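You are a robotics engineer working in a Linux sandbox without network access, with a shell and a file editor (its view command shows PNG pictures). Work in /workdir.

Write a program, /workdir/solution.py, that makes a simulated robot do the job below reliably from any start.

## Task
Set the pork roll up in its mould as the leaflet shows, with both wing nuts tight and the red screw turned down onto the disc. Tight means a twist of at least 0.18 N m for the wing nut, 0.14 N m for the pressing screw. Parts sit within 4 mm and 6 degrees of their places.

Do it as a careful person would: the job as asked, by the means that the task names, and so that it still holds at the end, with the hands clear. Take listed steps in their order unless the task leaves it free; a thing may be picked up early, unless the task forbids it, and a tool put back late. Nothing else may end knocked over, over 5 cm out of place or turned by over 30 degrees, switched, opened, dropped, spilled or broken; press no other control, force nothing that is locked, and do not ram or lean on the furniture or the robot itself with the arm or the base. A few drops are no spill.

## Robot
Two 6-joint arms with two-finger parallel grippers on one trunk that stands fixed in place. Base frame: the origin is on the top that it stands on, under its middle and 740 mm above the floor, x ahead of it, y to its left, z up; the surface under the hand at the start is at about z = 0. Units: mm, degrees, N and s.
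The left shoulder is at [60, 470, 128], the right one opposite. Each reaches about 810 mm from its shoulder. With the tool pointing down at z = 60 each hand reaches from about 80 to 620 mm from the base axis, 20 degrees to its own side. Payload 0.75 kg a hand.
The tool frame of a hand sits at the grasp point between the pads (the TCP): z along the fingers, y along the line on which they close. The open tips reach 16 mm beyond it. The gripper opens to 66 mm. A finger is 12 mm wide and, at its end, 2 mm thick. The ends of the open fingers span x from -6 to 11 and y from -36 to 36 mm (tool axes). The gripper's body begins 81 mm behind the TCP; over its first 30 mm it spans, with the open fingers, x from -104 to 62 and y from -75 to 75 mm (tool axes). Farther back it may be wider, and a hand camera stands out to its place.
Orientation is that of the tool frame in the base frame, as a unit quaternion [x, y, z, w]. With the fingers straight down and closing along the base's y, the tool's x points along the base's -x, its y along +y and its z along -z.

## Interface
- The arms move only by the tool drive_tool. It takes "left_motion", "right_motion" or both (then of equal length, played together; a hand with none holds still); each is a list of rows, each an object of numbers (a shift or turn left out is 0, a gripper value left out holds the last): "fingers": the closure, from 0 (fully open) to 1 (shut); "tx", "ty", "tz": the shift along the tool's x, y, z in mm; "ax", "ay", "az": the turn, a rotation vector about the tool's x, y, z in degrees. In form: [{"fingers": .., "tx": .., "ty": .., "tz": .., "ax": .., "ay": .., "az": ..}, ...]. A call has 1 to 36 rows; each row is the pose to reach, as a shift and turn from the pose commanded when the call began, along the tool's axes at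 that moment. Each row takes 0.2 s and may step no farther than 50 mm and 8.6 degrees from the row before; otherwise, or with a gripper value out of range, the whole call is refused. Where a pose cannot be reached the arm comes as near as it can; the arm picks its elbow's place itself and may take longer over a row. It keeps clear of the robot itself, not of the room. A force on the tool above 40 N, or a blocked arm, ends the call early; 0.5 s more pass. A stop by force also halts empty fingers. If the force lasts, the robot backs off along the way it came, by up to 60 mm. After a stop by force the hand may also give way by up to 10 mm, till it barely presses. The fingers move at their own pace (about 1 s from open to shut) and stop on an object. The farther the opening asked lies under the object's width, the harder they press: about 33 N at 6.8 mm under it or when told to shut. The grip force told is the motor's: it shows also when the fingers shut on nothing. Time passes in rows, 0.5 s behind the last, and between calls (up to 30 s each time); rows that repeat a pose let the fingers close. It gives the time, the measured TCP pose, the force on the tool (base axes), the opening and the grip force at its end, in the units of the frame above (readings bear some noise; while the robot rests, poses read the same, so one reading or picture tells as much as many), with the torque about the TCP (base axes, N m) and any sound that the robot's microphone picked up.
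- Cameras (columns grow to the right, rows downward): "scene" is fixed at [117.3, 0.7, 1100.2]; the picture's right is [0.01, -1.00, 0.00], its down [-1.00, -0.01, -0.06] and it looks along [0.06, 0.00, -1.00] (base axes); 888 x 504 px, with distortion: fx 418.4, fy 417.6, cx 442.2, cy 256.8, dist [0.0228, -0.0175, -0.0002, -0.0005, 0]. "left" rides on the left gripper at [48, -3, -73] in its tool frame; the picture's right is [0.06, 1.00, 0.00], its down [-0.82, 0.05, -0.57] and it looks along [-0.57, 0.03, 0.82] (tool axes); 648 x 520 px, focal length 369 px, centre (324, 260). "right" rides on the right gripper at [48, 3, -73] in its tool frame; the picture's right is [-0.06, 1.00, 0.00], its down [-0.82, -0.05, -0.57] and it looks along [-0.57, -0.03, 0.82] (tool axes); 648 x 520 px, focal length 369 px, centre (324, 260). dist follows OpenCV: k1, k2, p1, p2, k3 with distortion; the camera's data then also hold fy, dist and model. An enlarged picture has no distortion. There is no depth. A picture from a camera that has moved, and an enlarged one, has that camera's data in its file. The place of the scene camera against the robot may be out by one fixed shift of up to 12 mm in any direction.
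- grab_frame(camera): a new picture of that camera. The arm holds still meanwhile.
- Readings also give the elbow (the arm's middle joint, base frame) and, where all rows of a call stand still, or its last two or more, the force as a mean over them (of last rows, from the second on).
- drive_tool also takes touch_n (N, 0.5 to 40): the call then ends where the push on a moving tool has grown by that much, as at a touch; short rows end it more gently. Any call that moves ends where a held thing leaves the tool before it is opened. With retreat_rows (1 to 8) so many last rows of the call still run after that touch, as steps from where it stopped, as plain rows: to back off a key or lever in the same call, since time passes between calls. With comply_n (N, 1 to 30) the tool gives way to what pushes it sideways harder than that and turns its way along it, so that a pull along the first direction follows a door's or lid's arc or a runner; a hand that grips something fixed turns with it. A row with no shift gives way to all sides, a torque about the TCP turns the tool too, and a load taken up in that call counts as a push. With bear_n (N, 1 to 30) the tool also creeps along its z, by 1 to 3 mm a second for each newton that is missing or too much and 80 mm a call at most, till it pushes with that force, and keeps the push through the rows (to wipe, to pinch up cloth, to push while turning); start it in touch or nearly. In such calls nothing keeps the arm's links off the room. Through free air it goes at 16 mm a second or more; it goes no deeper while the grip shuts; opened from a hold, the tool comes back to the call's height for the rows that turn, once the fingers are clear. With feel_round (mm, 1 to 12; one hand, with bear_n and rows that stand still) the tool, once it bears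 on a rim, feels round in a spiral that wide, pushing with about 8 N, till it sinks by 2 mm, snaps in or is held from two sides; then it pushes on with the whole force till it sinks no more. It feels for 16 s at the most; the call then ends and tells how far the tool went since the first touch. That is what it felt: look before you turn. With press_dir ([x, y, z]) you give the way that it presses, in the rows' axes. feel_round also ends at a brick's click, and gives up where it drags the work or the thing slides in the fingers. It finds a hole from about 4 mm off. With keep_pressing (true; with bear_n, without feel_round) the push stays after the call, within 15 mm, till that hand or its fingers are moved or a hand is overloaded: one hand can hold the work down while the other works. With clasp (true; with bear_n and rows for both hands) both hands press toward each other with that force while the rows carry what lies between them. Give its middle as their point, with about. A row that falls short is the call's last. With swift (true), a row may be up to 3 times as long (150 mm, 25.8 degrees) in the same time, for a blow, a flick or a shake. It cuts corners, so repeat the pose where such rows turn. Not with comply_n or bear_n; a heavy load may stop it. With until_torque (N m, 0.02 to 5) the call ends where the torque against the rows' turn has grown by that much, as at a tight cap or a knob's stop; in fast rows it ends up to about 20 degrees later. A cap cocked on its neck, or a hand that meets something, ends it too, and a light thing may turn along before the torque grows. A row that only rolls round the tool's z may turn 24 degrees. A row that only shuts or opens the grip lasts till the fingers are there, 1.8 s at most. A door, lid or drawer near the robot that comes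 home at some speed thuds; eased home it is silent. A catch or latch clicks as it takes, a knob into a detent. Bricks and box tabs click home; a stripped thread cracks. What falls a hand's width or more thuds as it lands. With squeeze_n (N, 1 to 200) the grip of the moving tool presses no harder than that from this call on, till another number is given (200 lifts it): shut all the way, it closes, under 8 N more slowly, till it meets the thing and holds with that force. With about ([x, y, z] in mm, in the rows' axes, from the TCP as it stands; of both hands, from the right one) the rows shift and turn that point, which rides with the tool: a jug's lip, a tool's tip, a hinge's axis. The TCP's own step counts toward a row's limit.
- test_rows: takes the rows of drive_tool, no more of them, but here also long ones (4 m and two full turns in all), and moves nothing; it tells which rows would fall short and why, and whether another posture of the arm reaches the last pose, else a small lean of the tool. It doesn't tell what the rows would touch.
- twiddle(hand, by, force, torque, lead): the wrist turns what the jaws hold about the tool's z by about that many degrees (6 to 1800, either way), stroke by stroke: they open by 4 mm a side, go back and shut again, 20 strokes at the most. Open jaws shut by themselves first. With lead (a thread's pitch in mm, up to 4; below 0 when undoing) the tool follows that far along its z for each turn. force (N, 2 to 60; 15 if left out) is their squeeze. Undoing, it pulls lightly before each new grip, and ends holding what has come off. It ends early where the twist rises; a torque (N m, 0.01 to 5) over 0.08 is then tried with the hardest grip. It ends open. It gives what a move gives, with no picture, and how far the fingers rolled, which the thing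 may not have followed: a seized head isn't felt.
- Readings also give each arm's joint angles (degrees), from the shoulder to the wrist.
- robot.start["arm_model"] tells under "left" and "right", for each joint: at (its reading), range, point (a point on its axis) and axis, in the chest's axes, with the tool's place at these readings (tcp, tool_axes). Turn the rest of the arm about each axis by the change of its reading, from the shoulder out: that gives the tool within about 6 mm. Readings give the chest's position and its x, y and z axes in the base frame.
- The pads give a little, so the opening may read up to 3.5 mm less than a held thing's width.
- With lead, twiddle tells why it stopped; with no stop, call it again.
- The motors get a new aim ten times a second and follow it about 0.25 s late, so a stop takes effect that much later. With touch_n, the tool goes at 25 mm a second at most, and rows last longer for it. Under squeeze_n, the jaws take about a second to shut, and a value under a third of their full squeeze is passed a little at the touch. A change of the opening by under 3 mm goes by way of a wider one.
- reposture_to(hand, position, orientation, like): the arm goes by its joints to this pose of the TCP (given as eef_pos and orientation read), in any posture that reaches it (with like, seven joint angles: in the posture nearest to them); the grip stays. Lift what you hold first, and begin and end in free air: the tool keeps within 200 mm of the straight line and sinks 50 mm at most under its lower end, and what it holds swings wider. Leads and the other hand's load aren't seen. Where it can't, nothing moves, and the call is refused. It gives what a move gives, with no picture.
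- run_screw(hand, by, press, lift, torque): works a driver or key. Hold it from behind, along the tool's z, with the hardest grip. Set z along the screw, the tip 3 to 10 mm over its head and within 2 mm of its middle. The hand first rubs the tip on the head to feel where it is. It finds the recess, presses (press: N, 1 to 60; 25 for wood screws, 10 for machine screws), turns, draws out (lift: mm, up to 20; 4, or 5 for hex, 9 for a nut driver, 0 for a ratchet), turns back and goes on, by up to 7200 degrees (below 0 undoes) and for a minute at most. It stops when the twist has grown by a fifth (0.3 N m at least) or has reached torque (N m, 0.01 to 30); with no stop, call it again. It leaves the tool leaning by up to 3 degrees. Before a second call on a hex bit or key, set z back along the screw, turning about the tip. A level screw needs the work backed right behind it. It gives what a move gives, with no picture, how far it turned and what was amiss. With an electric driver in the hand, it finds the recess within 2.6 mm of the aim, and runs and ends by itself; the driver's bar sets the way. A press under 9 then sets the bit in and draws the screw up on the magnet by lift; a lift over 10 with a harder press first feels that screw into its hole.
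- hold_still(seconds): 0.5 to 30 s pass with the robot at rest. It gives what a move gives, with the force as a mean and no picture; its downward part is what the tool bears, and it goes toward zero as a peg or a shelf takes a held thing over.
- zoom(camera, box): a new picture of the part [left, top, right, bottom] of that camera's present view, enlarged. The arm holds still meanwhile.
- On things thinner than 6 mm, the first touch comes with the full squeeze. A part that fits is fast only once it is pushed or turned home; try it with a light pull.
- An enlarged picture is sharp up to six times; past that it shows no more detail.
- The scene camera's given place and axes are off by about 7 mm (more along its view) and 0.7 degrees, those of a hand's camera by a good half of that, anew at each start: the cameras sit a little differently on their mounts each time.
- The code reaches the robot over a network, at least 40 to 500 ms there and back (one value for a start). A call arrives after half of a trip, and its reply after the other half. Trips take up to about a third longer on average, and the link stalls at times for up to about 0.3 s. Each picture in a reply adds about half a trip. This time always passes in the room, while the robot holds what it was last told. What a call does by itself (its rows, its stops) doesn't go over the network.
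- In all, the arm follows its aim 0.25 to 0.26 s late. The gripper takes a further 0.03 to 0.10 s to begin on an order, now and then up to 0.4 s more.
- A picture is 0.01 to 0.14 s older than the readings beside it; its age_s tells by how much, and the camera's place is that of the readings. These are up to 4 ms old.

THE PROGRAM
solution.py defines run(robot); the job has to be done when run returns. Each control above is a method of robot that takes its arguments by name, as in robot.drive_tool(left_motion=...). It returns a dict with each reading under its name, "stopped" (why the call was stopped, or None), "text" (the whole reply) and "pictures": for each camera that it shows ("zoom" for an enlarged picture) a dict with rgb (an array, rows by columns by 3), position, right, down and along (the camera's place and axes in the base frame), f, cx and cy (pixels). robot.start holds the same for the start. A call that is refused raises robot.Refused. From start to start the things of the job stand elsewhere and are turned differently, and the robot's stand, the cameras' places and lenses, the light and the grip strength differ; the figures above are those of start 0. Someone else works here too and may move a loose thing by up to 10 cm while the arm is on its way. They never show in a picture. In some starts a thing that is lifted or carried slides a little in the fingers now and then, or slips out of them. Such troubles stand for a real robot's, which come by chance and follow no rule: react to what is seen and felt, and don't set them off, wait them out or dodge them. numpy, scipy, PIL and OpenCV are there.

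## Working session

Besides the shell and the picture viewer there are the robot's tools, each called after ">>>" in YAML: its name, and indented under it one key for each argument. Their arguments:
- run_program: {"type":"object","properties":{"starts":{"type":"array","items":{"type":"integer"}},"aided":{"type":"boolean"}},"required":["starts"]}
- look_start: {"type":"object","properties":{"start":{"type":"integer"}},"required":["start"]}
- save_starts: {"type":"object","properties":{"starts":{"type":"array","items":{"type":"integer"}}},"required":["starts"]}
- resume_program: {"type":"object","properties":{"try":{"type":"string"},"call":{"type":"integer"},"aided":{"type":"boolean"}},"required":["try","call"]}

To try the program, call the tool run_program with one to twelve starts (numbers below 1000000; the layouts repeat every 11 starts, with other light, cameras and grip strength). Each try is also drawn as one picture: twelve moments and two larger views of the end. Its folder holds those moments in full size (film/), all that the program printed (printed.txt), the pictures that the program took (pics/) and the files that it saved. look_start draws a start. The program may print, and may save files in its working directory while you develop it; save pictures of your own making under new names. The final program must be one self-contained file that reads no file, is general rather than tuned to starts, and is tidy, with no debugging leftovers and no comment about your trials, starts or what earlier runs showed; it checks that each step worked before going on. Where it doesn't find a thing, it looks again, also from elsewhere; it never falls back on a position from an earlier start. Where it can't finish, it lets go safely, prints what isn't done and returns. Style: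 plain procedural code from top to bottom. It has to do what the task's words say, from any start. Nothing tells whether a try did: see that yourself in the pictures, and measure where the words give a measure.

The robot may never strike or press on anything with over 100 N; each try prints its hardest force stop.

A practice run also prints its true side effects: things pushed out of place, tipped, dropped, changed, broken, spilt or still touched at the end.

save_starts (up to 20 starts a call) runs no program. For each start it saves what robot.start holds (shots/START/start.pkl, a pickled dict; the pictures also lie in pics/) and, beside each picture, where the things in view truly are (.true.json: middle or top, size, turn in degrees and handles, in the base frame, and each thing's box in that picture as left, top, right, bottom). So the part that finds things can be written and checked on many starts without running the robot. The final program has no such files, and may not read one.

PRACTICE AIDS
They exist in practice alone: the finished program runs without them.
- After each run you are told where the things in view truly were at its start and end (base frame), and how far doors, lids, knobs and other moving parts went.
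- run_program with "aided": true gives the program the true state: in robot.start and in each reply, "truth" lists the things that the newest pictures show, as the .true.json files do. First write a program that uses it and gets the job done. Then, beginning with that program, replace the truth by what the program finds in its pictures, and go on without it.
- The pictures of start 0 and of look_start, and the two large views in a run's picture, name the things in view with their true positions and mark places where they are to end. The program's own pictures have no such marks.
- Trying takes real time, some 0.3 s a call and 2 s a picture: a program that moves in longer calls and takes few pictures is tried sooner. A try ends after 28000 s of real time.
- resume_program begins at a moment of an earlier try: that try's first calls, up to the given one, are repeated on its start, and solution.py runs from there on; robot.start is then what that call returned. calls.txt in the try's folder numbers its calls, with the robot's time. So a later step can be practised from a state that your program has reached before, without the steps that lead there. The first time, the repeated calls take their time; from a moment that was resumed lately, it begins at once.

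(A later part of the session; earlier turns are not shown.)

```bash
cd /workdir; sed -n 901,1310p solution.py
```

```text
    thing.pose, thing.fallen, thing.fitted, thing.tight = pose, has_fallen(pose), False, False
    if thing.kind == "screw" and not thing.fallen:
        job.block.pose = shift(*pose[:2, 3])


def scene_views(job, x=250):
    """Enlarged views from the scene camera of a strip across the table, each with the corners of its patch."""
    for hand in HANDS:
        park(job, hand)
    return [(look(job, "scene", np.array(box(230, 200, 0, 60)) + (x, y, 0), 5, 6), (x - 290, y - 250), (x + 290, y + 250))
            for y in (-350, 0, 350)]


def seen_at(job, views, thing, astray=False):
    """The poses that a thing seems to have in these views, the likeliest first."""
    matches = [match for view, low, high in views for match in spot(job, view, thing, low, high, astray)]
    return [match.pose for match in sorted(matches, key=merit_of, reverse=True)[:3]]


def likely_places(job, thing):
    """The poses that a thing seems to have, as seen from the scene camera and then from the hands all over the table."""
    for x in (250, 430, 60):
        yield from seen_at(job, scene_views(job, x), thing, astray=True)
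    for hand in HANDS:
        for x, y, yaw in ((250, 300, -45), (300, 150, -60), (330, 400, 0), (200, 200, -110), (300, 470, 60), (300, 300, -150)):
            goal = downward((x, y * SIDE[hand], 270), yaw * SIDE[hand], 12)
            if in_reach(joints_to_read(job, hand, goal)):
                park(job, OTHER[hand])
                travel(job, hand, goal)
                yield from seen_at(job, [(look(job, hand), TABLE_LOW, TABLE_HIGH)], thing, astray=True)[:1]


def look_closely(job, thing, pose):
    """Looks from just above at the place where a part seems to be. Tells whether it is there, standing or fallen."""
    place = footing(thing.kind, pose)[:2, 3]
    for rise in (55, 110, 170):
        goals = [downward((*place, GRIPS[thing.kind].top + rise), yaw) @ shift(25) for yaw in ANY_WAY]
        awkward, hand, goal = min(((strain(job, hand, thing, [goal]), hand, goal) for hand in HANDS for goal in goals), key=cost)
        if awkward < 30:
            park(job, OTHER[hand])
            set_fingers(job, hand, 66)
            travel(job, hand, goal)
            view = look(job, hand)
            match = next(iter(spot(job, view, thing, place - 90, place + 90, astray=True)), None)
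            if match:
                set_place(job, thing, match.pose)
            return bool(match)
    return False


def search(job, thing):
    """Looks all over the table for a part that is not where it was thought to be. Tells whether it was found."""
    thing.pose = None
    return any(look_closely(job, thing, pose) for pose in likely_places(job, thing))


def survey(job, parts):
    """Finds where these parts are on the table."""
    views = scene_views(job)
    for thing in parts:
        poses = seen_at(job, views, thing)
        thing.pose = None
        if poses:
            set_place(job, thing, poses[0])
    for thing in parts:
        if thing.pose is None and not search(job, thing):
            raise Trouble(f"the {thing.kind} is nowhere to be seen")


# ---------------------------------------------------------------- choosing grips

def grip_of(height, top, width, gap, pad, leans, place=np.eye(4)):
    """How a part is gripped: the fingertips' height and its own over its foot, its width between the fingers, the opening
    for coming and going, the spot along the tool's x that meets it, the leans allowed, and the grip's place on it."""
    return SimpleNamespace(height=height, top=top, width=width, gap=gap, pad=pad, leans=leans, place=place)


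LEANS = (0, -8, 8, -15, 15, -22, 22, -30, 30)
GRIPS = {"tube": grip_of(90, 110, 59, 66, 3.4, LEANS), "roll": grip_of(87, 100, 50, 66, 3.4, LEANS),
         "disc": grip_of(13, 27, 18, 32, 3.4, LEANS), "crossbar": grip_of(3, 10, 28, 50, 3.4, LEANS),
         "nut": grip_of(2.5, 24, 18, 48, 1, (0,)), "screw": grip_of(57, 72, 14.5, 40, 0, (0, -12, -20, -27, -34))}
SIDE_GRIPS = {"tube": grip_of(19, 59, 59, 66, 3, range(-45, 46, 15)), "roll": grip_of(15, 50, 50, 66, 3, range(-45, 46, 15)),
              "disc": grip_of(12, 45, 51.4, 66, 3, range(-45, 46, 15)), "nut": grip_of(0.5, 20, 38, 52, 3, range(-45, 46, 15)),
              "screw": grip_of(1.5, 15, 57.7, 66, 3, (-45, -38, -30, 0, 30, 38, 45))}
CRAMPED_GRIPS = {"nut": [grip_of(14.5, 24, 38.6, 50, 3.4, LEANS, spin("z", 90)), grip_of(2.5, 24, 18, 30, 3.4, LEANS)],
                 "crossbar": [grip_of(3, 10, 28, 40, 3.4, LEANS, shift(x)) for x in (0, 20, -20, 35, -35, 50, -50)]}
PITCH = {"nut": 1.25, "screw": 3}
SEATS = {  # what a part is centred on, the height at which it is let go, how far above that it enters, its height at rest
    "tube": ("base", 15, 7, 15), "roll": ("tube", 42, 83, 15), "disc": ("tube", 115, 10, 115),
    "crossbar": ("base", 147, 19, 147), "nut": ("base", 165, 1, 157), "screw": ("crossbar", 156, 1, 141.7)}
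ANY_WAY, TWO_WAYS = range(0, 360, 15), (0, 180)


def seat_for(job, thing):
    """A part's place on the mould as that now stands."""
    carrier, height, mouth, rest = SEATS[thing.kind]
    centre = next(t.pose for t in job.things if t.kind == carrier)[:2, 3]
    pose = shift(*centre, height) @ spin("z", heading(job.base.pose[:, 0])) @ shift(thing.post)
    return SimpleNamespace(pose=pose, mouth=mouth, rest=rest, on_mould=True, threaded=thing.kind in PITCH)


def table_seat(thing, pose):
    """A place on the table; the screw's is in its block."""
    mouth, rest = (28, SCREW_FOOT) if thing.kind == "screw" else (0, 0)
    return SimpleNamespace(pose=upright(pose, rest), mouth=mouth, rest=rest, on_mould=False, threaded=False)


def grip_pose(how, lean=0):
    """The tool's pose in the frame of a part that it holds. The corners of leaning fingers stay off the table."""
    height = max(how.height, 2.5 + 6 * abs(np.sin(np.radians(lean))))
    return how.place @ downward((0, 0, height), 0, lean) @ shift(-how.pad, 0, -TIP)


def how_to_grip(thing):
    return SIDE_GRIPS[thing.kind] if thing.fallen else thing.cramped or GRIPS[thing.kind]


def strain(job, hand, thing, poses):
    """How awkward these tool poses are for an arm at work on a thing: near its joints' ends, near other things,
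    or like a pose in which a step has failed."""
    postures = np.array([joints_to_read(job, hand, pose) for pose in poses])
    if not in_reach(postures):
        return np.inf
    room = clearance(job, hand, postures, how_to_grip(thing).gap, [thing], alone=True)
    near_ends = np.maximum(0, 15 - np.minimum(postures - JOINT_LOW, JOINT_HIGH - postures))[:, :5].max()
    failures = sum(norm(off[:3]) < 70 and norm(off[3:]) < 10 for off in (to_six(inv(pose) @ poses[0]) for pose in job.shunned))
    twisted = abs(postures[:, 3:]).max(axis=0) @ (0.05, 0, 0.01)
    return np.inf if room < 2 else max(0, 15 - room) ** 2 / 10 + near_ends + twisted + 12 * failures


def sweep(job, hand, pose, grip):
    """How far a hand with this grip can turn a part clockwise from its pose."""
    for angle in range(0, 345, 5):
        if not in_reach(joints_to_read(job, hand, pose @ spin("z", -angle) @ grip)):
            break
    return max(0, angle - 8)


def pick_strain(job, hand, thing, tool):
    """How awkward it is for an arm to come down on a part and grip it at this pose of the tool."""
    how = how_to_grip(thing)
    return strain(job, hand, thing, [shift(z=rise) @ tool for rise in (0, how.top - how.height + 35)])


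def best_pick(job, hand, thing, pose, grip):
    """The way round in which a hand best takes a part that stands at a pose, as (cost, pose turned that way)."""
    poses = [pose @ spin("z", turn) for turn in (ANY_WAY if thing.kind in ROUND else TWO_WAYS)]
    return min(((pick_strain(job, hand, thing, p @ grip), p) for p in poses), key=cost)


def best_put(job, hand, thing, seat, grip):
    """The way round in which a hand best puts a part on its seat, as (cost, pose turned that way)."""
    options = []
    for turn in TWO_WAYS if thing.kind == "crossbar" else ANY_WAY:
        pose = seat.pose @ spin("z", turn)
        awkward = strain(job, hand, thing, [shift(z=rise) @ pose @ grip for rise in (0, seat.mouth + 14)])
        if seat.threaded and awkward < np.inf:
            angle = sweep(job, hand, pose, grip)
            awkward += np.inf if angle < 60 else 5000 / angle
        options.append((awkward, pose))
    return min(options, key=cost)


def cost(option):
    return option[0]


def best_grip(job, thing, pose, seat):
    """The hand and grip that best bring a part from a pose to a seat, as (cost, hand, grip, pose turned for it)."""
    best, how = (np.inf, None, None, None), how_to_grip(thing)
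    for hand in HANDS:
        for lean in how.leans if seat.on_mould else LEANS:
            grip = grip_pose(how, lean)
            if abs(lean) / 4 < best[0]:
                taking, turned_pose = best_pick(job, hand, thing, pose, grip)
                if taking < best[0]:
                    best = min(best, (abs(lean) / 4 + taking + best_put(job, hand, thing, seat, grip)[0], hand, grip, turned_pose), key=cost)
    return best


def free_places(job, thing, step=30):
    """The points of the table round which there is room for a part and the fingers."""
    size = max(norm(body.corners[:, :2], axis=1).max() for body in SHAPES[thing.kind].solids) + 30 * thing.fallen
    places = np.array([(x, y, 5) for x in range(110, 431, step) for y in range(-360, 361, step)])
    for body, place in FIXTURES + bodies(job, [thing]):
        places = places[(carried(inv(place), places) @ body.planes[:, :3].T + body.planes[:, 3]).max(axis=1) > size + 40]
    return places[:, :2]


def plan_relay(job, thing, seat):
    """A free seat on the table from which a part can be brought home, and the hand, grip and turned pose that take it there.

    Where the part stands too near to others for its usual grip, it is given a cramped one.
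    """
    places = sorted(free_places(job, thing), key=lambda p: sum(norm(p - shoulder(hand)[:2]) ** 4 for hand in HANDS))
    rated = ((best_grip(job, thing, stop.pose, seat)[0], stop) for stop in (table_seat(thing, shift(*p) @ spin("z", 90)) for p in places[:25]))
    stops = list(islice((option for option in rated if cost(option) < np.inf), 6))
    options = [(np.inf,)]
    for how in [None, *CRAMPED_GRIPS.get(thing.kind, ())]:
        thing.cramped = how
        for onward, stop in stops:
            awkward, *taking = best_grip(job, thing, thing.pose, stop)
            options.append((awkward + onward + (5 + abs(how.place[0, 3]) / 4 if how else 0), how, stop, *taking))
        if not how and cost(min(options, key=cost)) < np.inf:
            break
    if cost(min(options, key=cost)) == np.inf:
        raise Trouble(f"no hand can bring the {thing.kind} to its place")
    _, thing.cramped, *plan = min(options, key=cost)
    return plan


# ---------------------------------------------------------------- keeping track of the mould

MOULD_TOP = (0, 0, 150)


def mould_shape(job):
    """The base and the parts on it as one shape, in the base's frame."""
    solids, edges = [], []
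    for thing in job.things:
        if thing.fitted:
            form, place = SHAPES[thing.kind], inv(job.base.pose) @ thing.pose
            solids += [solid(carried(place, body.corners), body.tint, body.outline) for body in form.solids]
            edges.append(np.c_[carried(place, form.edges[:, :3]), form.edges[:, 3:6] @ place[:3, :3].T, form.edges[:, 6:]])
    return SimpleNamespace(solids=solids, edges=np.vstack(edges))


def move_mould(job, pose, point):
    """Notes that the mould stands upright with a point of it where this pose of the base puts it."""
    turn = spin("z", heading(pose[:, 0]))
    move = shift(*(carried(pose, point) - carried(turn, point))[:2]) @ turn @ inv(job.base.pose)
    for thing in job.things:
        if thing.fitted:
            thing.pose = move @ thing.pose


def find_mould(job, view):
    """Measures where the mould stands, in a view of all of it. Tells whether the view shows it."""
    form, before = mould_shape(job), job.base.pose
    near = before[:2, 3].astype(int)
    starts = [before] + [turned_like("base", pose, before) for _, pose in candidates(view, FOOTPRINTS["base"], near - 220, near + 220, [])]
    rough = max((fit([view], form, pose, [6, 6, 1, 0.2, 0.2, 5]) for pose in starts), key=share_of)
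    if rough.share < 0.5 or rough.count < 100:
        return False
    move_mould(job, rough.pose, MOULD_TOP)
    fine = fit([view], SHAPES["base"], job.base.pose, [1, 1, 1, 0.2, 0.2, 1], bodies(job, [job.base]), (4, 3, 2))
    move_mould(job, fine.pose, MOULD_TOP)
    return True


def follow_mould(job, view, thing, seat):
    """Measures where a seat lies under the part that the viewing hand holds over it. Tells whether the mould is there."""
    point = carried(inv(job.base.pose) @ seat.pose, (0, 0, seat.mouth))
    screens = [(body, view.tool @ thing.in_hand) for body in SHAPES[thing.kind].solids]
    result = fit([view], mould_shape(job), job.base.pose, [1.5, 1.5, 1, 0.3, 0.3, 0.7], screens, (8, 5, 3, 2), shift(*point))
    if result.share > 0.5 and result.count > 20:
        move_mould(job, result.pose, point)
    return result.share > 0.5 or result.count <= 20


def sits(job, view, thing):
    """Measures a part on the mould. Tells whether the view shows it at rest in its place."""
    seat, screens = seat_for(job, thing), bodies(job, [thing])
    doubt = [1.5, 1.5, 0.7, 0.5, 0.5, 0.01 if thing.kind in ROUND else 4]
    result = fit([view], SHAPES[thing.kind], upright(thing.pose, seat.rest), doubt, screens, (5, 4, 3, 2))
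    if result.share < 0.3 or norm(result.pose[:3, 3] - upright(seat.pose, seat.rest)[:3, 3]) > 4 or tilt(result.pose) > 6:
        return False
    top = result.pose @ shift(z=GRIPS[thing.kind].top)
    thing.pose = upright(top, seat.rest)
    return True


def inspect(job, hand, things):
    """Finds the mould from one place after another, till these parts have been seen in their places. Tells whether they were."""
    park(job, OTHER[hand])
    set_fingers(job, hand, 66)
    for goal in islice(sighting_poses(job, hand), 4):
        travel(job, hand, goal)
        view = look(job, hand)
        if find_mould(job, view):
            things = [thing for thing in things if not sits(job, view, thing)]
            if not things:
                return True
    return False


# ---------------------------------------------------------------- taking

def measure(job, hand, thing):
    """Measures from a hand's camera where a part is on the table. Gives how far off it was, or None if it is not in view."""
    view, screens, before = look(job, hand), bodies(job, [t for t in job.things if not t.fitted]), thing.pose
    result = fit_on_table(view, thing.kind, before, screens)
    if result.share < (0.65 if thing.fallen else 0.85):
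        matches = spot(job, view, thing, before[:2, 3] - 140, before[:2, 3] + 140, thing.fallen)
        result = max([result] + [match for match in matches if match.share > result.share + 0.04], key=share_of)
    if result.share < 0.5:
        return None
    set_place(job, thing, turned_like(thing.kind, result.pose, before))
    return norm(corners_of(thing) - corners_of(thing, before), axis=1).max() if thing.fallen == has_fallen(before) else np.inf


def holds(job, hand):
    return -4.5 < opening(job, hand) - how_to_grip(job.held[hand]).width < 2


def holder(job, thing):
    return next((hand for hand in HANDS if job.held[hand] is thing), None)


def held_pose(job, hand):
    return tool_pose(job, hand) @ job.held[hand].in_hand


SLIDES = [(x, 0, z, 0, pitch, 0) for x, z, pitch in (
    (0, 4, 0), (0, 8, 0), (4, 0, 0), (-4, 0, 0), (4, 4, 0), (-4, 4, 0), (0, 1, 6), (0, 1, -6), (0, 4, 12), (0, 4, -12))]
SWIVELS = [(0, 0, 0, 0, 0, yaw) for yaw in (15, -15, 28, -28)]


def measure_in_hand(job, hand):
    """Measures anew how the held part sits in the fingers, and notes if it has slid too far to be fitted. Gives the view."""
    thing = job.held[hand]
    if not holds(job, hand):
        raise Trouble(f"the {thing.kind} is not in the fingers")
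    view, form = look(job, hand), (FALLEN_SHAPES if thing.fallen or thing.kind == "disc" else SHAPES)[thing.kind]
    pose, pivot = view.tool @ thing.in_hand, inv(thing.in_hand) @ shift(3, 0, TIP - 3)
    doubt = [1.5, 1, 1.5, 0.5, 1.5, {"nut": 10, "screw": 1, "crossbar": 1}.get(thing.kind, 0.01)]
    kept = fit([view], form, pose, [0.01] * 6, [], (2,))
    result = fit([view], form, pose, doubt, [], (7, 5, 3, 2), pivot)
    if result.share < 0.8:
        starts = [pose @ pivot @ from_six(slide) @ inv(pivot) for slide in SLIDES + SWIVELS * (thing.kind == "nut")]
        slid = max((fit([view], form, start, doubt, [], (7, 5, 3, 2), pivot) for start in starts), key=share_of)
        result = slid if slid.share > result.share + 0.08 else result
    if result.share > max(0.55, kept.share + 0.05):
        thing.in_hand = inv(view.tool) @ result.pose
    thing.askew = result.share < 0.35 or tilt(grip_pose(GRIPS[thing.kind]) @ thing.in_hand) > {"nut": 10, "screw": 70}.get(thing.kind, 40)
    return view


def touch_table(job, hand, goal):
    """Lowers the fingertips from a pose just over the table till they bear lightly on it."""
    free = job.reading[hand + "_wrist_force"][2]
    for depth in (1.2, 2.1, 3):
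        glide(job, hand, shift(z=-depth) @ goal, 2, touching=True)
        if job.reading[hand + "_wrist_force"][2] > max(8, free + 4):
            break


def take(job, hand, thing, grip):
    """Grips a part on the table and lifts it. Tells whether it still was where it was thought to be."""
    how = how_to_grip(thing)
    over = how.top - how.height
    goal = lambda rise: shift(z=rise) @ footing(thing.kind, thing.pose) @ grip
    park(job, OTHER[hand])
    set_fingers(job, hand, how.gap)
    travel(job, hand, goal(over + 35))
    off = measure(job, hand, thing)
    if off is None and not search(job, thing):
        raise Trouble(f"the {thing.kind} is nowhere to be seen")
    if off is None or off > 15:
        return False
    settle(job, hand, goal(over + 6), 1.5)
    off = measure(job, hand, thing)
    if off is None or off > 5:
        return False
    settle(job, hand, goal(over + 3), 1)
    settle(job, hand, goal(0), 1.1, tries=6)
    if how.height < 1:
        touch_table(job, hand, goal(0))
    set_fingers(job, hand, 0)
    sideways = (inv(tool_pose(job, hand)) @ goal(0))[:3, 3]
    thing.in_hand, job.held[hand] = shift(sideways[0], 0, sideways[2]) @ inv(goal(0)) @ thing.pose, thing
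    measure_in_hand(job, hand)
    glide(job, hand, shift(z=50 if thing.kind == "screw" else 25) @ tool_pose(job, hand), 6)
    measure_in_hand(job, hand)
    return True


# ---------------------------------------------------------------- putting

FEELS = ((0, 0), (0, 0), (1.2, 0), (-1.2, 0), (0, 1.2), (0, -1.2))


def feel_for_studs(job, hand, pose):
    """Slides the held crossbar round in a spiral on the tops of the studs. Tells whether it has sunk onto them."""
    for step in range(14):
        x, y, _ = carried(spin("z", 65 * step), (1.5 + step / 4, 0, 0))
        glide(job, hand, shift(x, y, STUD_TOP - SHOULDER - 7) @ pose @ inv(job.held[hand].in_hand), 1.5, touching=True)
        if held_pose(job, hand)[2, 3] < STUD_TOP - 4:
            return True
    return False


def lower(job, hand, pose, mouth):
    """Lowers the held part through the mouth above its seat. Tells whether it went in."""
    in_hand = job.held[hand].in_hand
    settle(job, hand, shift(z=mouth + 3) @ pose @ inv(in_hand), 0.6, in_hand[:3, 3])
    for depth in sorted({max(0, mouth - 8), 0}, reverse=True):
        glide(job, hand, shift(z=depth - 3) @ pose @ inv(in_hand), 2 if depth >= mouth - 8 else 5, touching=True)
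        blocked_there = held_pose(job, hand)[2, 3] > pose[2, 3] + depth + 3.5
        if blocked_there and not (depth and job.held[hand].kind == "crossbar" and feel_for_studs(job, hand, pose)):
            return False
    return True


def is_fast(job, hand):
    """Tries with a light pull whether the held part has taken its thread."""
    rest = tool_pose(job, hand)
    for pull in (4, 6, 8):
        lead_along(job, hand, straight(job, hand, tool_pose(job, hand), shift(z=pull) @ rest, 4), touching=True)
        risen = tool_pose(job, hand)[2, 3] - rest[2, 3]
```

```bash
cd /workdir; sed -n 1311,1710p solution.py
```

```text
        if job.reading[hand + "_wrist_force"][2] < (-9 if risen < pull - 1 else -12):
            break
        if risen > 3.5:
            return False
    lead_along(job, hand, straight(job, hand, tool_pose(job, hand), rest, 4), touching=True)
    return True


def start_thread(job, hand, pose):
    """Turns the held part clockwise as far as the arm can, pressing it onto its thread. Tells whether it is fast then."""
    thing = job.held[hand]
    angle = sweep(job, hand, pose, inv(thing.in_hand))
    poses = [shift(z=-3 - PITCH[thing.kind] * a / 360) @ pose @ spin("z", -a) for a in np.linspace(0, angle, angle // 8 + 2)[1:]]
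    lead_along(job, hand, [joints_to_read(job, hand, p @ inv(thing.in_hand)) for p in poses], touching=True)
    return holds(job, hand) and is_fast(job, hand)


def release(job, hand, seat):
    """Lets go of the held part on its seat and draws the fingers up clear of it, on a slant if the arm is too short."""
    thing, how, pose = job.held[hand], how_to_grip(job.held[hand]), held_pose(job, hand)
    set_fingers(job, hand, how.gap)
    thing.pose = upright(pose, pose[2, 3] if seat.threaded else seat.rest)
    thing.fitted, thing.fallen, thing.cramped, job.held[hand] = seat.on_mould, False, None, None
    tool, rise = tool_pose(job, hand), how.top - how.height + 25
    goals = [shift(*(np.cross(tool[:3, 1], (0, 0, slant)) + (0, 0, 1)) * rise) @ tool for slant in (0, 0.4, -0.4, 0.8, -0.8, 1.2, -1.2)]
    settle(job, hand, next((goal for goal in goals if in_reach(joints_to_read(job, hand, goal), 6)), goals[0]), 10, tries=2)


def put(job, hand, seat, wary=False):
    """Sets the held part on its seat, a threaded one started on its thread. If wary, it stops where it does not see the mould."""
    thing = job.held[hand]
    park(job, OTHER[hand])
    for feel in FEELS:
        awkward, pose = best_put(job, hand, thing, seat, inv(thing.in_hand))
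        if awkward == np.inf:
            raise Trouble(f"the {hand} hand cannot reach the place of the {thing.kind}")
        travel(job, hand, shift(z=seat.mouth + 14) @ pose @ inv(thing.in_hand))
        view = measure_in_hand(job, hand)
        if seat.on_mould:
            if thing.askew:
                raise Trouble(f"the {thing.kind} sits askew in the fingers")
            if not follow_mould(job, view, thing, seat) and wary:
                raise Trouble("the mould is not where it was")
            seat = seat_for(job, thing)
        turn = heading((inv(seat.pose) @ held_pose(job, hand))[:, 0])
        pose = seat.pose @ spin("z", 180 * round(turn / 180) if thing.kind == "crossbar" and seat.on_mould else turn)
        if lower(job, hand, shift(*feel) @ pose, seat.mouth) and (not seat.threaded or start_thread(job, hand, pose)):
            return release(job, hand, seat)
        rise = pose[2, 3] + seat.mouth + 12 - held_pose(job, hand)[2, 3]
        glide(job, hand, shift(z=rise) @ tool_pose(job, hand), touching=True)
    raise Trouble(f"the {thing.kind} does not go into its place")


def set_down(job, hand, pose):
    """Sets a part that is gripped from the side down on the table, and draws the fingers back."""
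    thing = job.held[hand]
    goal = pose @ inv(thing.in_hand)
    travel(job, hand, shift(z=25) @ goal)
    settle(job, hand, shift(z=6) @ goal, 3, tries=2)
    glide(job, hand, shift(z=-1.5) @ goal, 2, touching=True)
    set_fingers(job, hand, SIDE_GRIPS[thing.kind].gap)
    thing.pose, job.held[hand] = pose, None
    glide(job, hand, shift(z=15) @ tool_pose(job, hand) @ shift(z=-45), 6)


def put_back(job, hand):
    thing = job.held[hand]
    if thing.fallen:
        set_down(job, hand, thing.pose)
    else:
        put(job, hand, table_seat(thing, thing.pose))


# ---------------------------------------------------------------- standing a fallen part up

def side_grip(thing, turn, lean):
    """The tool's pose in the footing of a fallen part, with the fingers on both sides of its middle."""
    how, middle = SIDE_GRIPS[thing.kind], carried(thing.pose, LYING[thing.kind].middle)[2]
    depth = (middle - how.height - 5 * abs(np.sin(np.radians(lean)))) / np.cos(np.radians(lean))
    return downward((0, 0, middle), turn, lean) @ shift(-how.pad, 0, depth - TIP)


def best_way_up(job, hand, thing, grip, places):
    """Where a hand with this grip best sets a fallen part on its foot, as (cost, pose).

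    A lying screw goes straight to its thread, and one that is upside down is laid on its side first.
    """
    lie = inv(footing(thing.kind, thing.pose)) @ thing.pose
    if thing.kind == "screw" and not is_upside_down(lie):
        return best_put(job, hand, thing, seat_for(job, thing), inv(lie) @ grip)[0], None
    options = [(np.inf, None)]
    for slant in LYING[thing.kind].slants:
        stood = rested(thing.kind, spin("y", slant - tilt(lie)) @ lie)
        if tilt(stood @ inv(lie) @ grip) > 100:
            poses = [shift(*place) @ spin("z", turn) @ stood for place in places for turn in range(0, 360, 20)]
            options += [(slant % 180 / 3 + strain(job, hand, thing, [shift(z=rise) @ pose @ inv(lie) @ grip for rise in (0, 25)])
                         + norm((pose - thing.pose)[:2, 3]) / 50, pose) for pose in poses]
    return min(options, key=cost)


def plan_standing_up(job, thing):
    """The hand and grip that best take a fallen part, and the pose to set it down in: on its foot, or if no hand
    can take it for that as it lies, lying where one can."""
    here = footing(thing.kind, thing.pose)
    places = sorted(free_places(job, thing, 60), key=lambda place: norm(place - here[:2, 3]))[:14]
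    grips = [(hand, side_grip(thing, turn, lean), abs(lean)) for hand in HANDS for turn in TWO_WAYS for lean in SIDE_GRIPS[thing.kind].leans]
    ways = [(awkward + lean / 5, hand, grip, pose) for hand, grip, lean in grips
            for awkward, pose in [best_way_up(job, hand, thing, grip, places)] if awkward < np.inf]
    options = [(awkward + pick_strain(job, hand, thing, here @ grip), hand, grip, pose) for awkward, hand, grip, pose in ways]
    if ways and cost(min(options, key=cost)) > cost(min(ways, key=cost)) + 35:
        picks = sorted(((pick_strain(job, hand, thing, here @ grip) + lean / 2, hand, grip) for hand, grip, lean in grips), key=cost)
        for there in (shift(*place) @ spin("z", turn) for place in places for turn in range(0, 360, 30)):
            onward = min(awkward + pick_strain(job, hand, thing, there @ grip) for awkward, hand, grip, _ in ways)
            options += [(20 + onward + awkward + pick_strain(job, hand, thing, there @ grip), hand, grip, there @ inv(here) @ thing.pose)
                        for awkward, hand, grip in picks[:4] if onward < np.inf]
    awkward, *plan = min(options, key=cost, default=[np.inf])
    if awkward == np.inf:
        raise Trouble(f"no hand can take the {thing.kind} as it lies")
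    return plan


def stand_up(job, thing):
    """Takes a fallen part with leaning fingers, turns it up and sets it down. The screw stays in the hand."""
    hand, grip, pose = plan_standing_up(job, thing)
    if take(job, hand, thing, grip) and pose is not None:
        set_down(job, hand, pose)
        if not (look_closely(job, thing, pose) or search(job, thing)):
            raise Trouble(f"the {thing.kind} is nowhere to be seen")


# ---------------------------------------------------------------- bringing

def fetch(job, thing, seat):
    """Takes a standing part. If no one grip suits both its place and its seat, it is set on a free spot first."""
    stop = thing.cramped = None
    awkward, hand, grip, pose = best_grip(job, thing, thing.pose, seat)
    if awkward == np.inf:
        stop, hand, grip, pose = plan_relay(job, thing, seat)
    thing.pose = pose
    if take(job, hand, thing, grip) and stop:
        put(job, hand, stop)


def bring(job, thing, wary):
    """Brings a part from the table to its place on the mould. Gives the hand that put it there."""
    for _ in range(14):
        hand, seat = holder(job, thing), seat_for(job, thing)
        if not hand and thing.fallen:
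            stand_up(job, thing)
        elif not hand:
            fetch(job, thing, seat)
        elif thing.askew or thing.cramped or best_put(job, hand, thing, seat, inv(thing.in_hand))[0] == np.inf:
            put_back(job, hand)
        else:
            put(job, hand, seat, wary)
            return hand
    raise Trouble(f"the {thing.kind} could not be picked up")


# ---------------------------------------------------------------- tightening

def turning(running, width, final, twist):
    """How a part is turned on its thread: the grip that runs it down and its width in that, the grip that
    tightens it, and the twist to be read then, which has the wrist's friction and a margin in it."""
    return SimpleNamespace(running=running, width=width, final=final, twist=twist)


TURNING = {"nut": turning(downward((0, 0, 11.5), 90) @ shift(-0.3, 0, -TIP), 38.6, downward((0, 0, 6)) @ shift(-2.3, 0, -TIP), 0.245),
           "screw": turning(grip_pose(GRIPS["screw"]), 14.5, grip_pose(GRIPS["screw"]), 0.2)}
STROKE = 200


def roll(job, hand, angle, step, **options):
    """Rolls the tool about its own axis, by at most so many degrees a row. Gives the reason if it stopped early."""
    count = min(36, int(abs(angle) / step) + 1)
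    return drive(job, hand, [job.aim[hand] @ spin("z", angle * (k + 1) / count) for k in range(count)], **options)


def measure_on_thread(job, hand, thing):
    """Measures how high a nut or screw stands on its thread and how it is turned, and how the mould has crept with it."""
    view, screens, form = look(job, hand), bodies(job, [thing]), SHAPES[thing.kind]
    results = []
    for turn in sorted(range(-80, 91, 10), key=abs):
        pose = slid_onto_edges(view, form, thing.pose @ spin("z", turn), (0, 0, GRIPS[thing.kind].top), screens, 50)
        results.append(fit([view], form, pose, [1.5, 1.5, 1.5, 0.05, 0.05, 15], screens, (8, 6, 4, 3, 2)))
        if results[-1].share > 0.8:
            break
    result = max(results, key=share_of)
    if result.share < 0.55:
        raise Trouble(f"the {thing.kind} is not to be seen on its thread")
    move_mould(job, shift(*(result.pose - thing.pose)[:2, 3]) @ job.base.pose, MOULD_TOP)
    thing.pose = upright(result.pose, result.pose[2, 3])


def grip_on_thread(job, hand, thing, grip):
    """Rolls the open hand back round a nut or screw and grips it. Gives the angle through which the hand can turn it."""
    for _ in range(3):
        thing.pose = max((thing.pose @ spin("z", turn) for turn in TWO_WAYS), key=lambda pose: sweep(job, hand, pose, grip))
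        back = -SIDE[hand] * (joints_to_read(job, hand, thing.pose @ grip) - joints_for(hand, job.aim[hand]))[5]
        stopped = roll(job, hand, back, 23, until_torque=0.15)
        if stopped:
            raise Trouble(f"the {hand} hand was stopped beside the {thing.kind}: {stopped}")
        measure_on_thread(job, hand, thing)
        angle = sweep(job, hand, thing.pose, grip)
        if angle:
            settle(job, hand, thing.pose @ grip, 0.9)
            set_fingers(job, hand, 0)
            return min(STROKE, angle)
    raise Trouble(f"the {hand} hand cannot turn the {thing.kind}")


def let_go_on_thread(job, hand, thing, gripped):
    """Opens the hand and notes how far the part has come since the tool had the pose in which it gripped."""
    angle = (heading((inv(gripped) @ tool_pose(job, hand))[:, 0]) + 20) % 360 - 20
    thing.pose = shift(z=-PITCH[thing.kind] * angle / 360) @ thing.pose @ spin("z", -angle)
    set_fingers(job, hand, 58 if thing.kind == "nut" else 66)


def twist_at_rest(job, hand, mark):
    """The twist that the hand exerts once it has come to rest, as a mean where it is near its mark."""
    twists = [call(job, "hold_still", seconds=1.5)[hand + "_ft_torque"][2]]
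    if twists[0] > mark - 0.06:
        twists = [call(job, "hold_still", seconds=0.5)[hand + "_ft_torque"][2] for _ in range(5)]
    return np.mean(twists)


def tighten(job, hand, thing, angle):
    """Twists on in small steps, through an angle at most. Tells whether the twist came up to its mark,
    or stayed just under it, as it does when the whole mould begins to turn."""
    mark, twists = TURNING[thing.kind].twist, [0]
    while angle > 0 and opening(job, hand) > GRIPS[thing.kind].width - 5:
        step = np.clip((mark - twists[-1]) / 0.02, 2, 6)
        roll(job, hand, step, 3)
        angle -= step
        twists.append(twist_at_rest(job, hand, mark))
        if twists[-1] > mark or min(twists[-5:]) > mark - 0.035:
            return True
    return False


def reach_thread(job, thing, grip):
    """Brings the open hand that reaches it best down round a nut or screw. Gives that hand."""
    options = {hand: best_pick(job, hand, thing, thing.pose, grip) for hand in HANDS}
    hand = min(HANDS, key=lambda h: cost(options[h]))
    if cost(options[hand]) == np.inf:
        raise Trouble(f"no hand reaches the {thing.kind} from above")
    thing.pose = options[hand][1]
    park(job, OTHER[hand])
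    set_fingers(job, hand, 58 if thing.kind == "nut" else 66)
    travel(job, hand, shift(z=30) @ thing.pose @ grip)
    measure_on_thread(job, hand, thing)
    settle(job, hand, shift(z=18) @ thing.pose @ grip, 1)
    settle(job, hand, thing.pose @ grip, 1.5)
    return hand


def turn_down(job, thing):
    """Turns a nut or screw down its thread, stroke by stroke, and tightens it. Gives the hand that did."""
    how, rest = TURNING[thing.kind], seat_for(job, thing).rest
    hand = reach_thread(job, thing, how.running)
    for _ in range(40):
        angle, gripped = grip_on_thread(job, hand, thing, how.running), tool_pose(job, hand)
        near_end = thing.pose[2, 3] < rest + PITCH[thing.kind] * STROKE / 360 + 1.6
        held = abs(opening(job, hand) - how.width) < 4.5
        seated = held and roll(job, hand, angle, 6 if near_end else 23, until_torque=0.13) and near_end
        let_go_on_thread(job, hand, thing, gripped)
        if seated:
            angle, gripped = grip_on_thread(job, hand, thing, how.final), tool_pose(job, hand)
            thing.tight = tighten(job, hand, thing, min(angle, 100))
            let_go_on_thread(job, hand, thing, gripped)
            settle(job, hand, shift(z=45 * thing.tight + (how.running - how.final)[2, 3]) @ tool_pose(job, hand), 2, tries=2)
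            if thing.tight:
                measure_on_thread(job, hand, thing)
                return hand
    raise Trouble(f"the {thing.kind} does not come tight")


# ---------------------------------------------------------------- the job

def new_thing(job, kind):
    job.things.append(SimpleNamespace(kind=kind, pose=None, in_hand=None, askew=False, cramped=None, fallen=False,
                                      post=0, fitted=False, tight=False))
    return job.things[-1]


def new_job(robot):
    job = SimpleNamespace(robot=robot, reading=robot.start, things=[], held={h: None for h in HANDS},
                          error={h: np.zeros(18) for h in HANDS}, sag={h: np.zeros(6) for h in HANDS},
                          sightings={}, mounts_seen={}, scene_error=np.eye(4), shunned=[], dice=np.random.default_rng(0))
    job.aim = {h: read_tool(job, h) for h in HANDS}
    job.mount = {h: inv(job.aim[h]) @ told_pose(robot.start["pictures"][h]) for h in HANDS}
    job.base, job.block = new_thing(job, "base"), new_thing(job, "block")
    job.parts = [new_thing(job, kind) for kind in ("tube", "roll", "disc", "crossbar", "nut", "nut", "screw")]
    return job


def find_base(job):
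    for pose in likely_places(job, job.base):
        return upright(pose, 0)
    raise Trouble("the base of the mould is nowhere to be seen")


def get_bearings(job):
    """Finds the base, calibrates both arms on it, makes sure that it stood still meanwhile, and finds the parts."""
    for thing in job.things:
        thing.pose, thing.fitted = None, False
    job.base.pose = find_base(job)
    for hand in ("right", "left"):
        calibrate(job, hand)
        if hand == "right":
            anchor_to_robot(job, hand)
        park(job, hand)
    before = job.base.pose
    after = turned_like("base", find_base(job), before)
    if norm(corners_of(job.base, after) - corners_of(job.base), axis=1).max() > 3:
        raise Trouble("the base was moved while the arms took their bearings")
    job.base.fitted = True
    survey(job, job.parts)
    nuts = sorted((thing for thing in job.parts if thing.kind == "nut"), key=lambda nut: nut.pose[1, 3])
    nuts[0].post, nuts[1].post = sorted((-POST_X, POST_X), key=lambda x: x * job.base.pose[1, 0])


def assemble(job, thing, wary):
    """Does what is left to do for a part: brings it to its place, tightens it if it has a thread, and checks it."""
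    hand = "right" if job.base.pose[1, 3] < 0 else "left"
    if thing.pose is None and not search(job, thing):
        thing.pose, thing.fitted, thing.fallen = seat_for(job, thing).pose, True, False
    if not thing.fitted:
        hand = bring(job, thing, wary)
    if thing.kind in PITCH and not thing.tight:
        hand = turn_down(job, thing)
    if not inspect(job, hand, [t for t in job.parts if t is thing or t.fitted and t.kind == "crossbar"]):
        raise Trouble(f"the {thing.kind} is not to be seen in its place")


def withdraw(job):
    """Draws both hands up from their work and parks them. A hand that holds a part keeps it."""
    for hand in HANDS:
        thing = job.held[hand]
        if thing and not holds(job, hand):
            thing.pose, job.held[hand] = None, None
        if not job.held[hand]:
            set_fingers(job, hand, min(66, opening(job, hand) + 25))
        if tool_pose(job, hand)[2, 3] < 240:
            tool = tool_pose(job, hand)
            lead_along(job, hand, straight(job, hand, tool, shift(z=40) @ tool, 6))
    for hand in HANDS:
        park(job, hand)


def recover(job, thing):
    """After a step has failed, looks where the mould stands and whether the part has ended up on the table."""
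    job.shunned += [tool_pose(job, hand) for hand in HANDS]
    withdraw(job)
    hand = OTHER[holder(job, thing) or ("left" if job.base.pose[1, 3] < 0 else "right")]
    if not inspect(job, hand, []):
        raise Trouble("the mould is not to be seen")
    if not holder(job, thing):
        survey(job, [t for t in job.parts if not t.fitted and t is not thing])
    if thing.fitted:
        any(look_closely(job, thing, pose) for pose in seen_at(job, scene_views(job), thing, astray=True))


def leave(job):
    """Sets a part that is still held back where it came from, and parks the hands."""
    withdraw(job)
    for hand in HANDS:
        if job.held[hand]:
            put_back(job, hand)
            park(job, hand)


def attempt(step, *arguments):
    """Runs a step. Tells whether it worked, and prints why if it did not."""
    try:
        step(*arguments)
    except Trouble as trouble:
        print(f"Trouble: {trouble}.")
        return False
    return True


def run(robot):
    job = new_job(robot)
    left = list(job.parts)
    ready = any(attempt(get_bearings, job) for _ in range(3))
    failures = 0
    while ready and left and failures < 5:
        if attempt(assemble, job, left[0], failures == 0):
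            left, failures = left[1:], 0
        else:
            failures += 1
            attempt(recover, job, left[0])
    any(attempt(leave, job) for _ in range(2))
    if left:
        print("Not done:", ", ".join(f"the {t.kind} is not {'tight ' * (t.kind in PITCH)}in its place" for t in left) + ".")
    else:
        print("The pork roll is set up in its mould; both wing nuts and the pressing screw are tight.")
```

```bash
cd /workdir; python3 - <<'E'
import ast,re
t=open('solution.py').read(); tree=ast.parse(t)
names=[]
for n in tree.body:
    if isinstance(n,(ast.FunctionDef,ast.ClassDef)): names.append(n.name)
    elif isinstance(n,ast.Assign):
        for x in ast.walk(n.targets[0]):
            if isinstance(x,ast.Name): names.append(x.id)
    elif isinstance(n,(ast.Import,ast.ImportFrom)):
        names+= [(a.asname or a.name) for a in n.names]
for nm in names:
    if len(re.findall(r'\b'+re.escape(nm)+r'\b',t))<2: print('unused',nm)
# unused locals / args
for f in ast.walk(tree):
    if isinstance(f,ast.FunctionDef):
        st={x.id for x in ast.walk(f) if isinstance(x,ast.Name) and isinstance(x.ctx,ast.Store)}|{a.arg for a in f.args.args}
        ld={x.id for x in ast.walk(f) if isinstance(x,ast.Name) and isinstance(x.ctx,ast.Load)}
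        u=st-ld-{'_'}
        if u: print(f.name,u)
print(max(len(l) for l in t.split('\n')))
E
grep -n "truth\|open(\|print(" solution.py
```

```text
unused wrapped
unused PLATE_TOP
lead_along {'row'}
145
1688:        print(f"Trouble: {trouble}.")
1706:        print("Not done:", ", ".join(f"the {t.kind} is not {'tight ' * (t.kind in PITCH)}in its place" for t in left) + ".")
1708:        print("The pork roll is set up in its mould; both wing nuts and the pressing screw are tight.")
```

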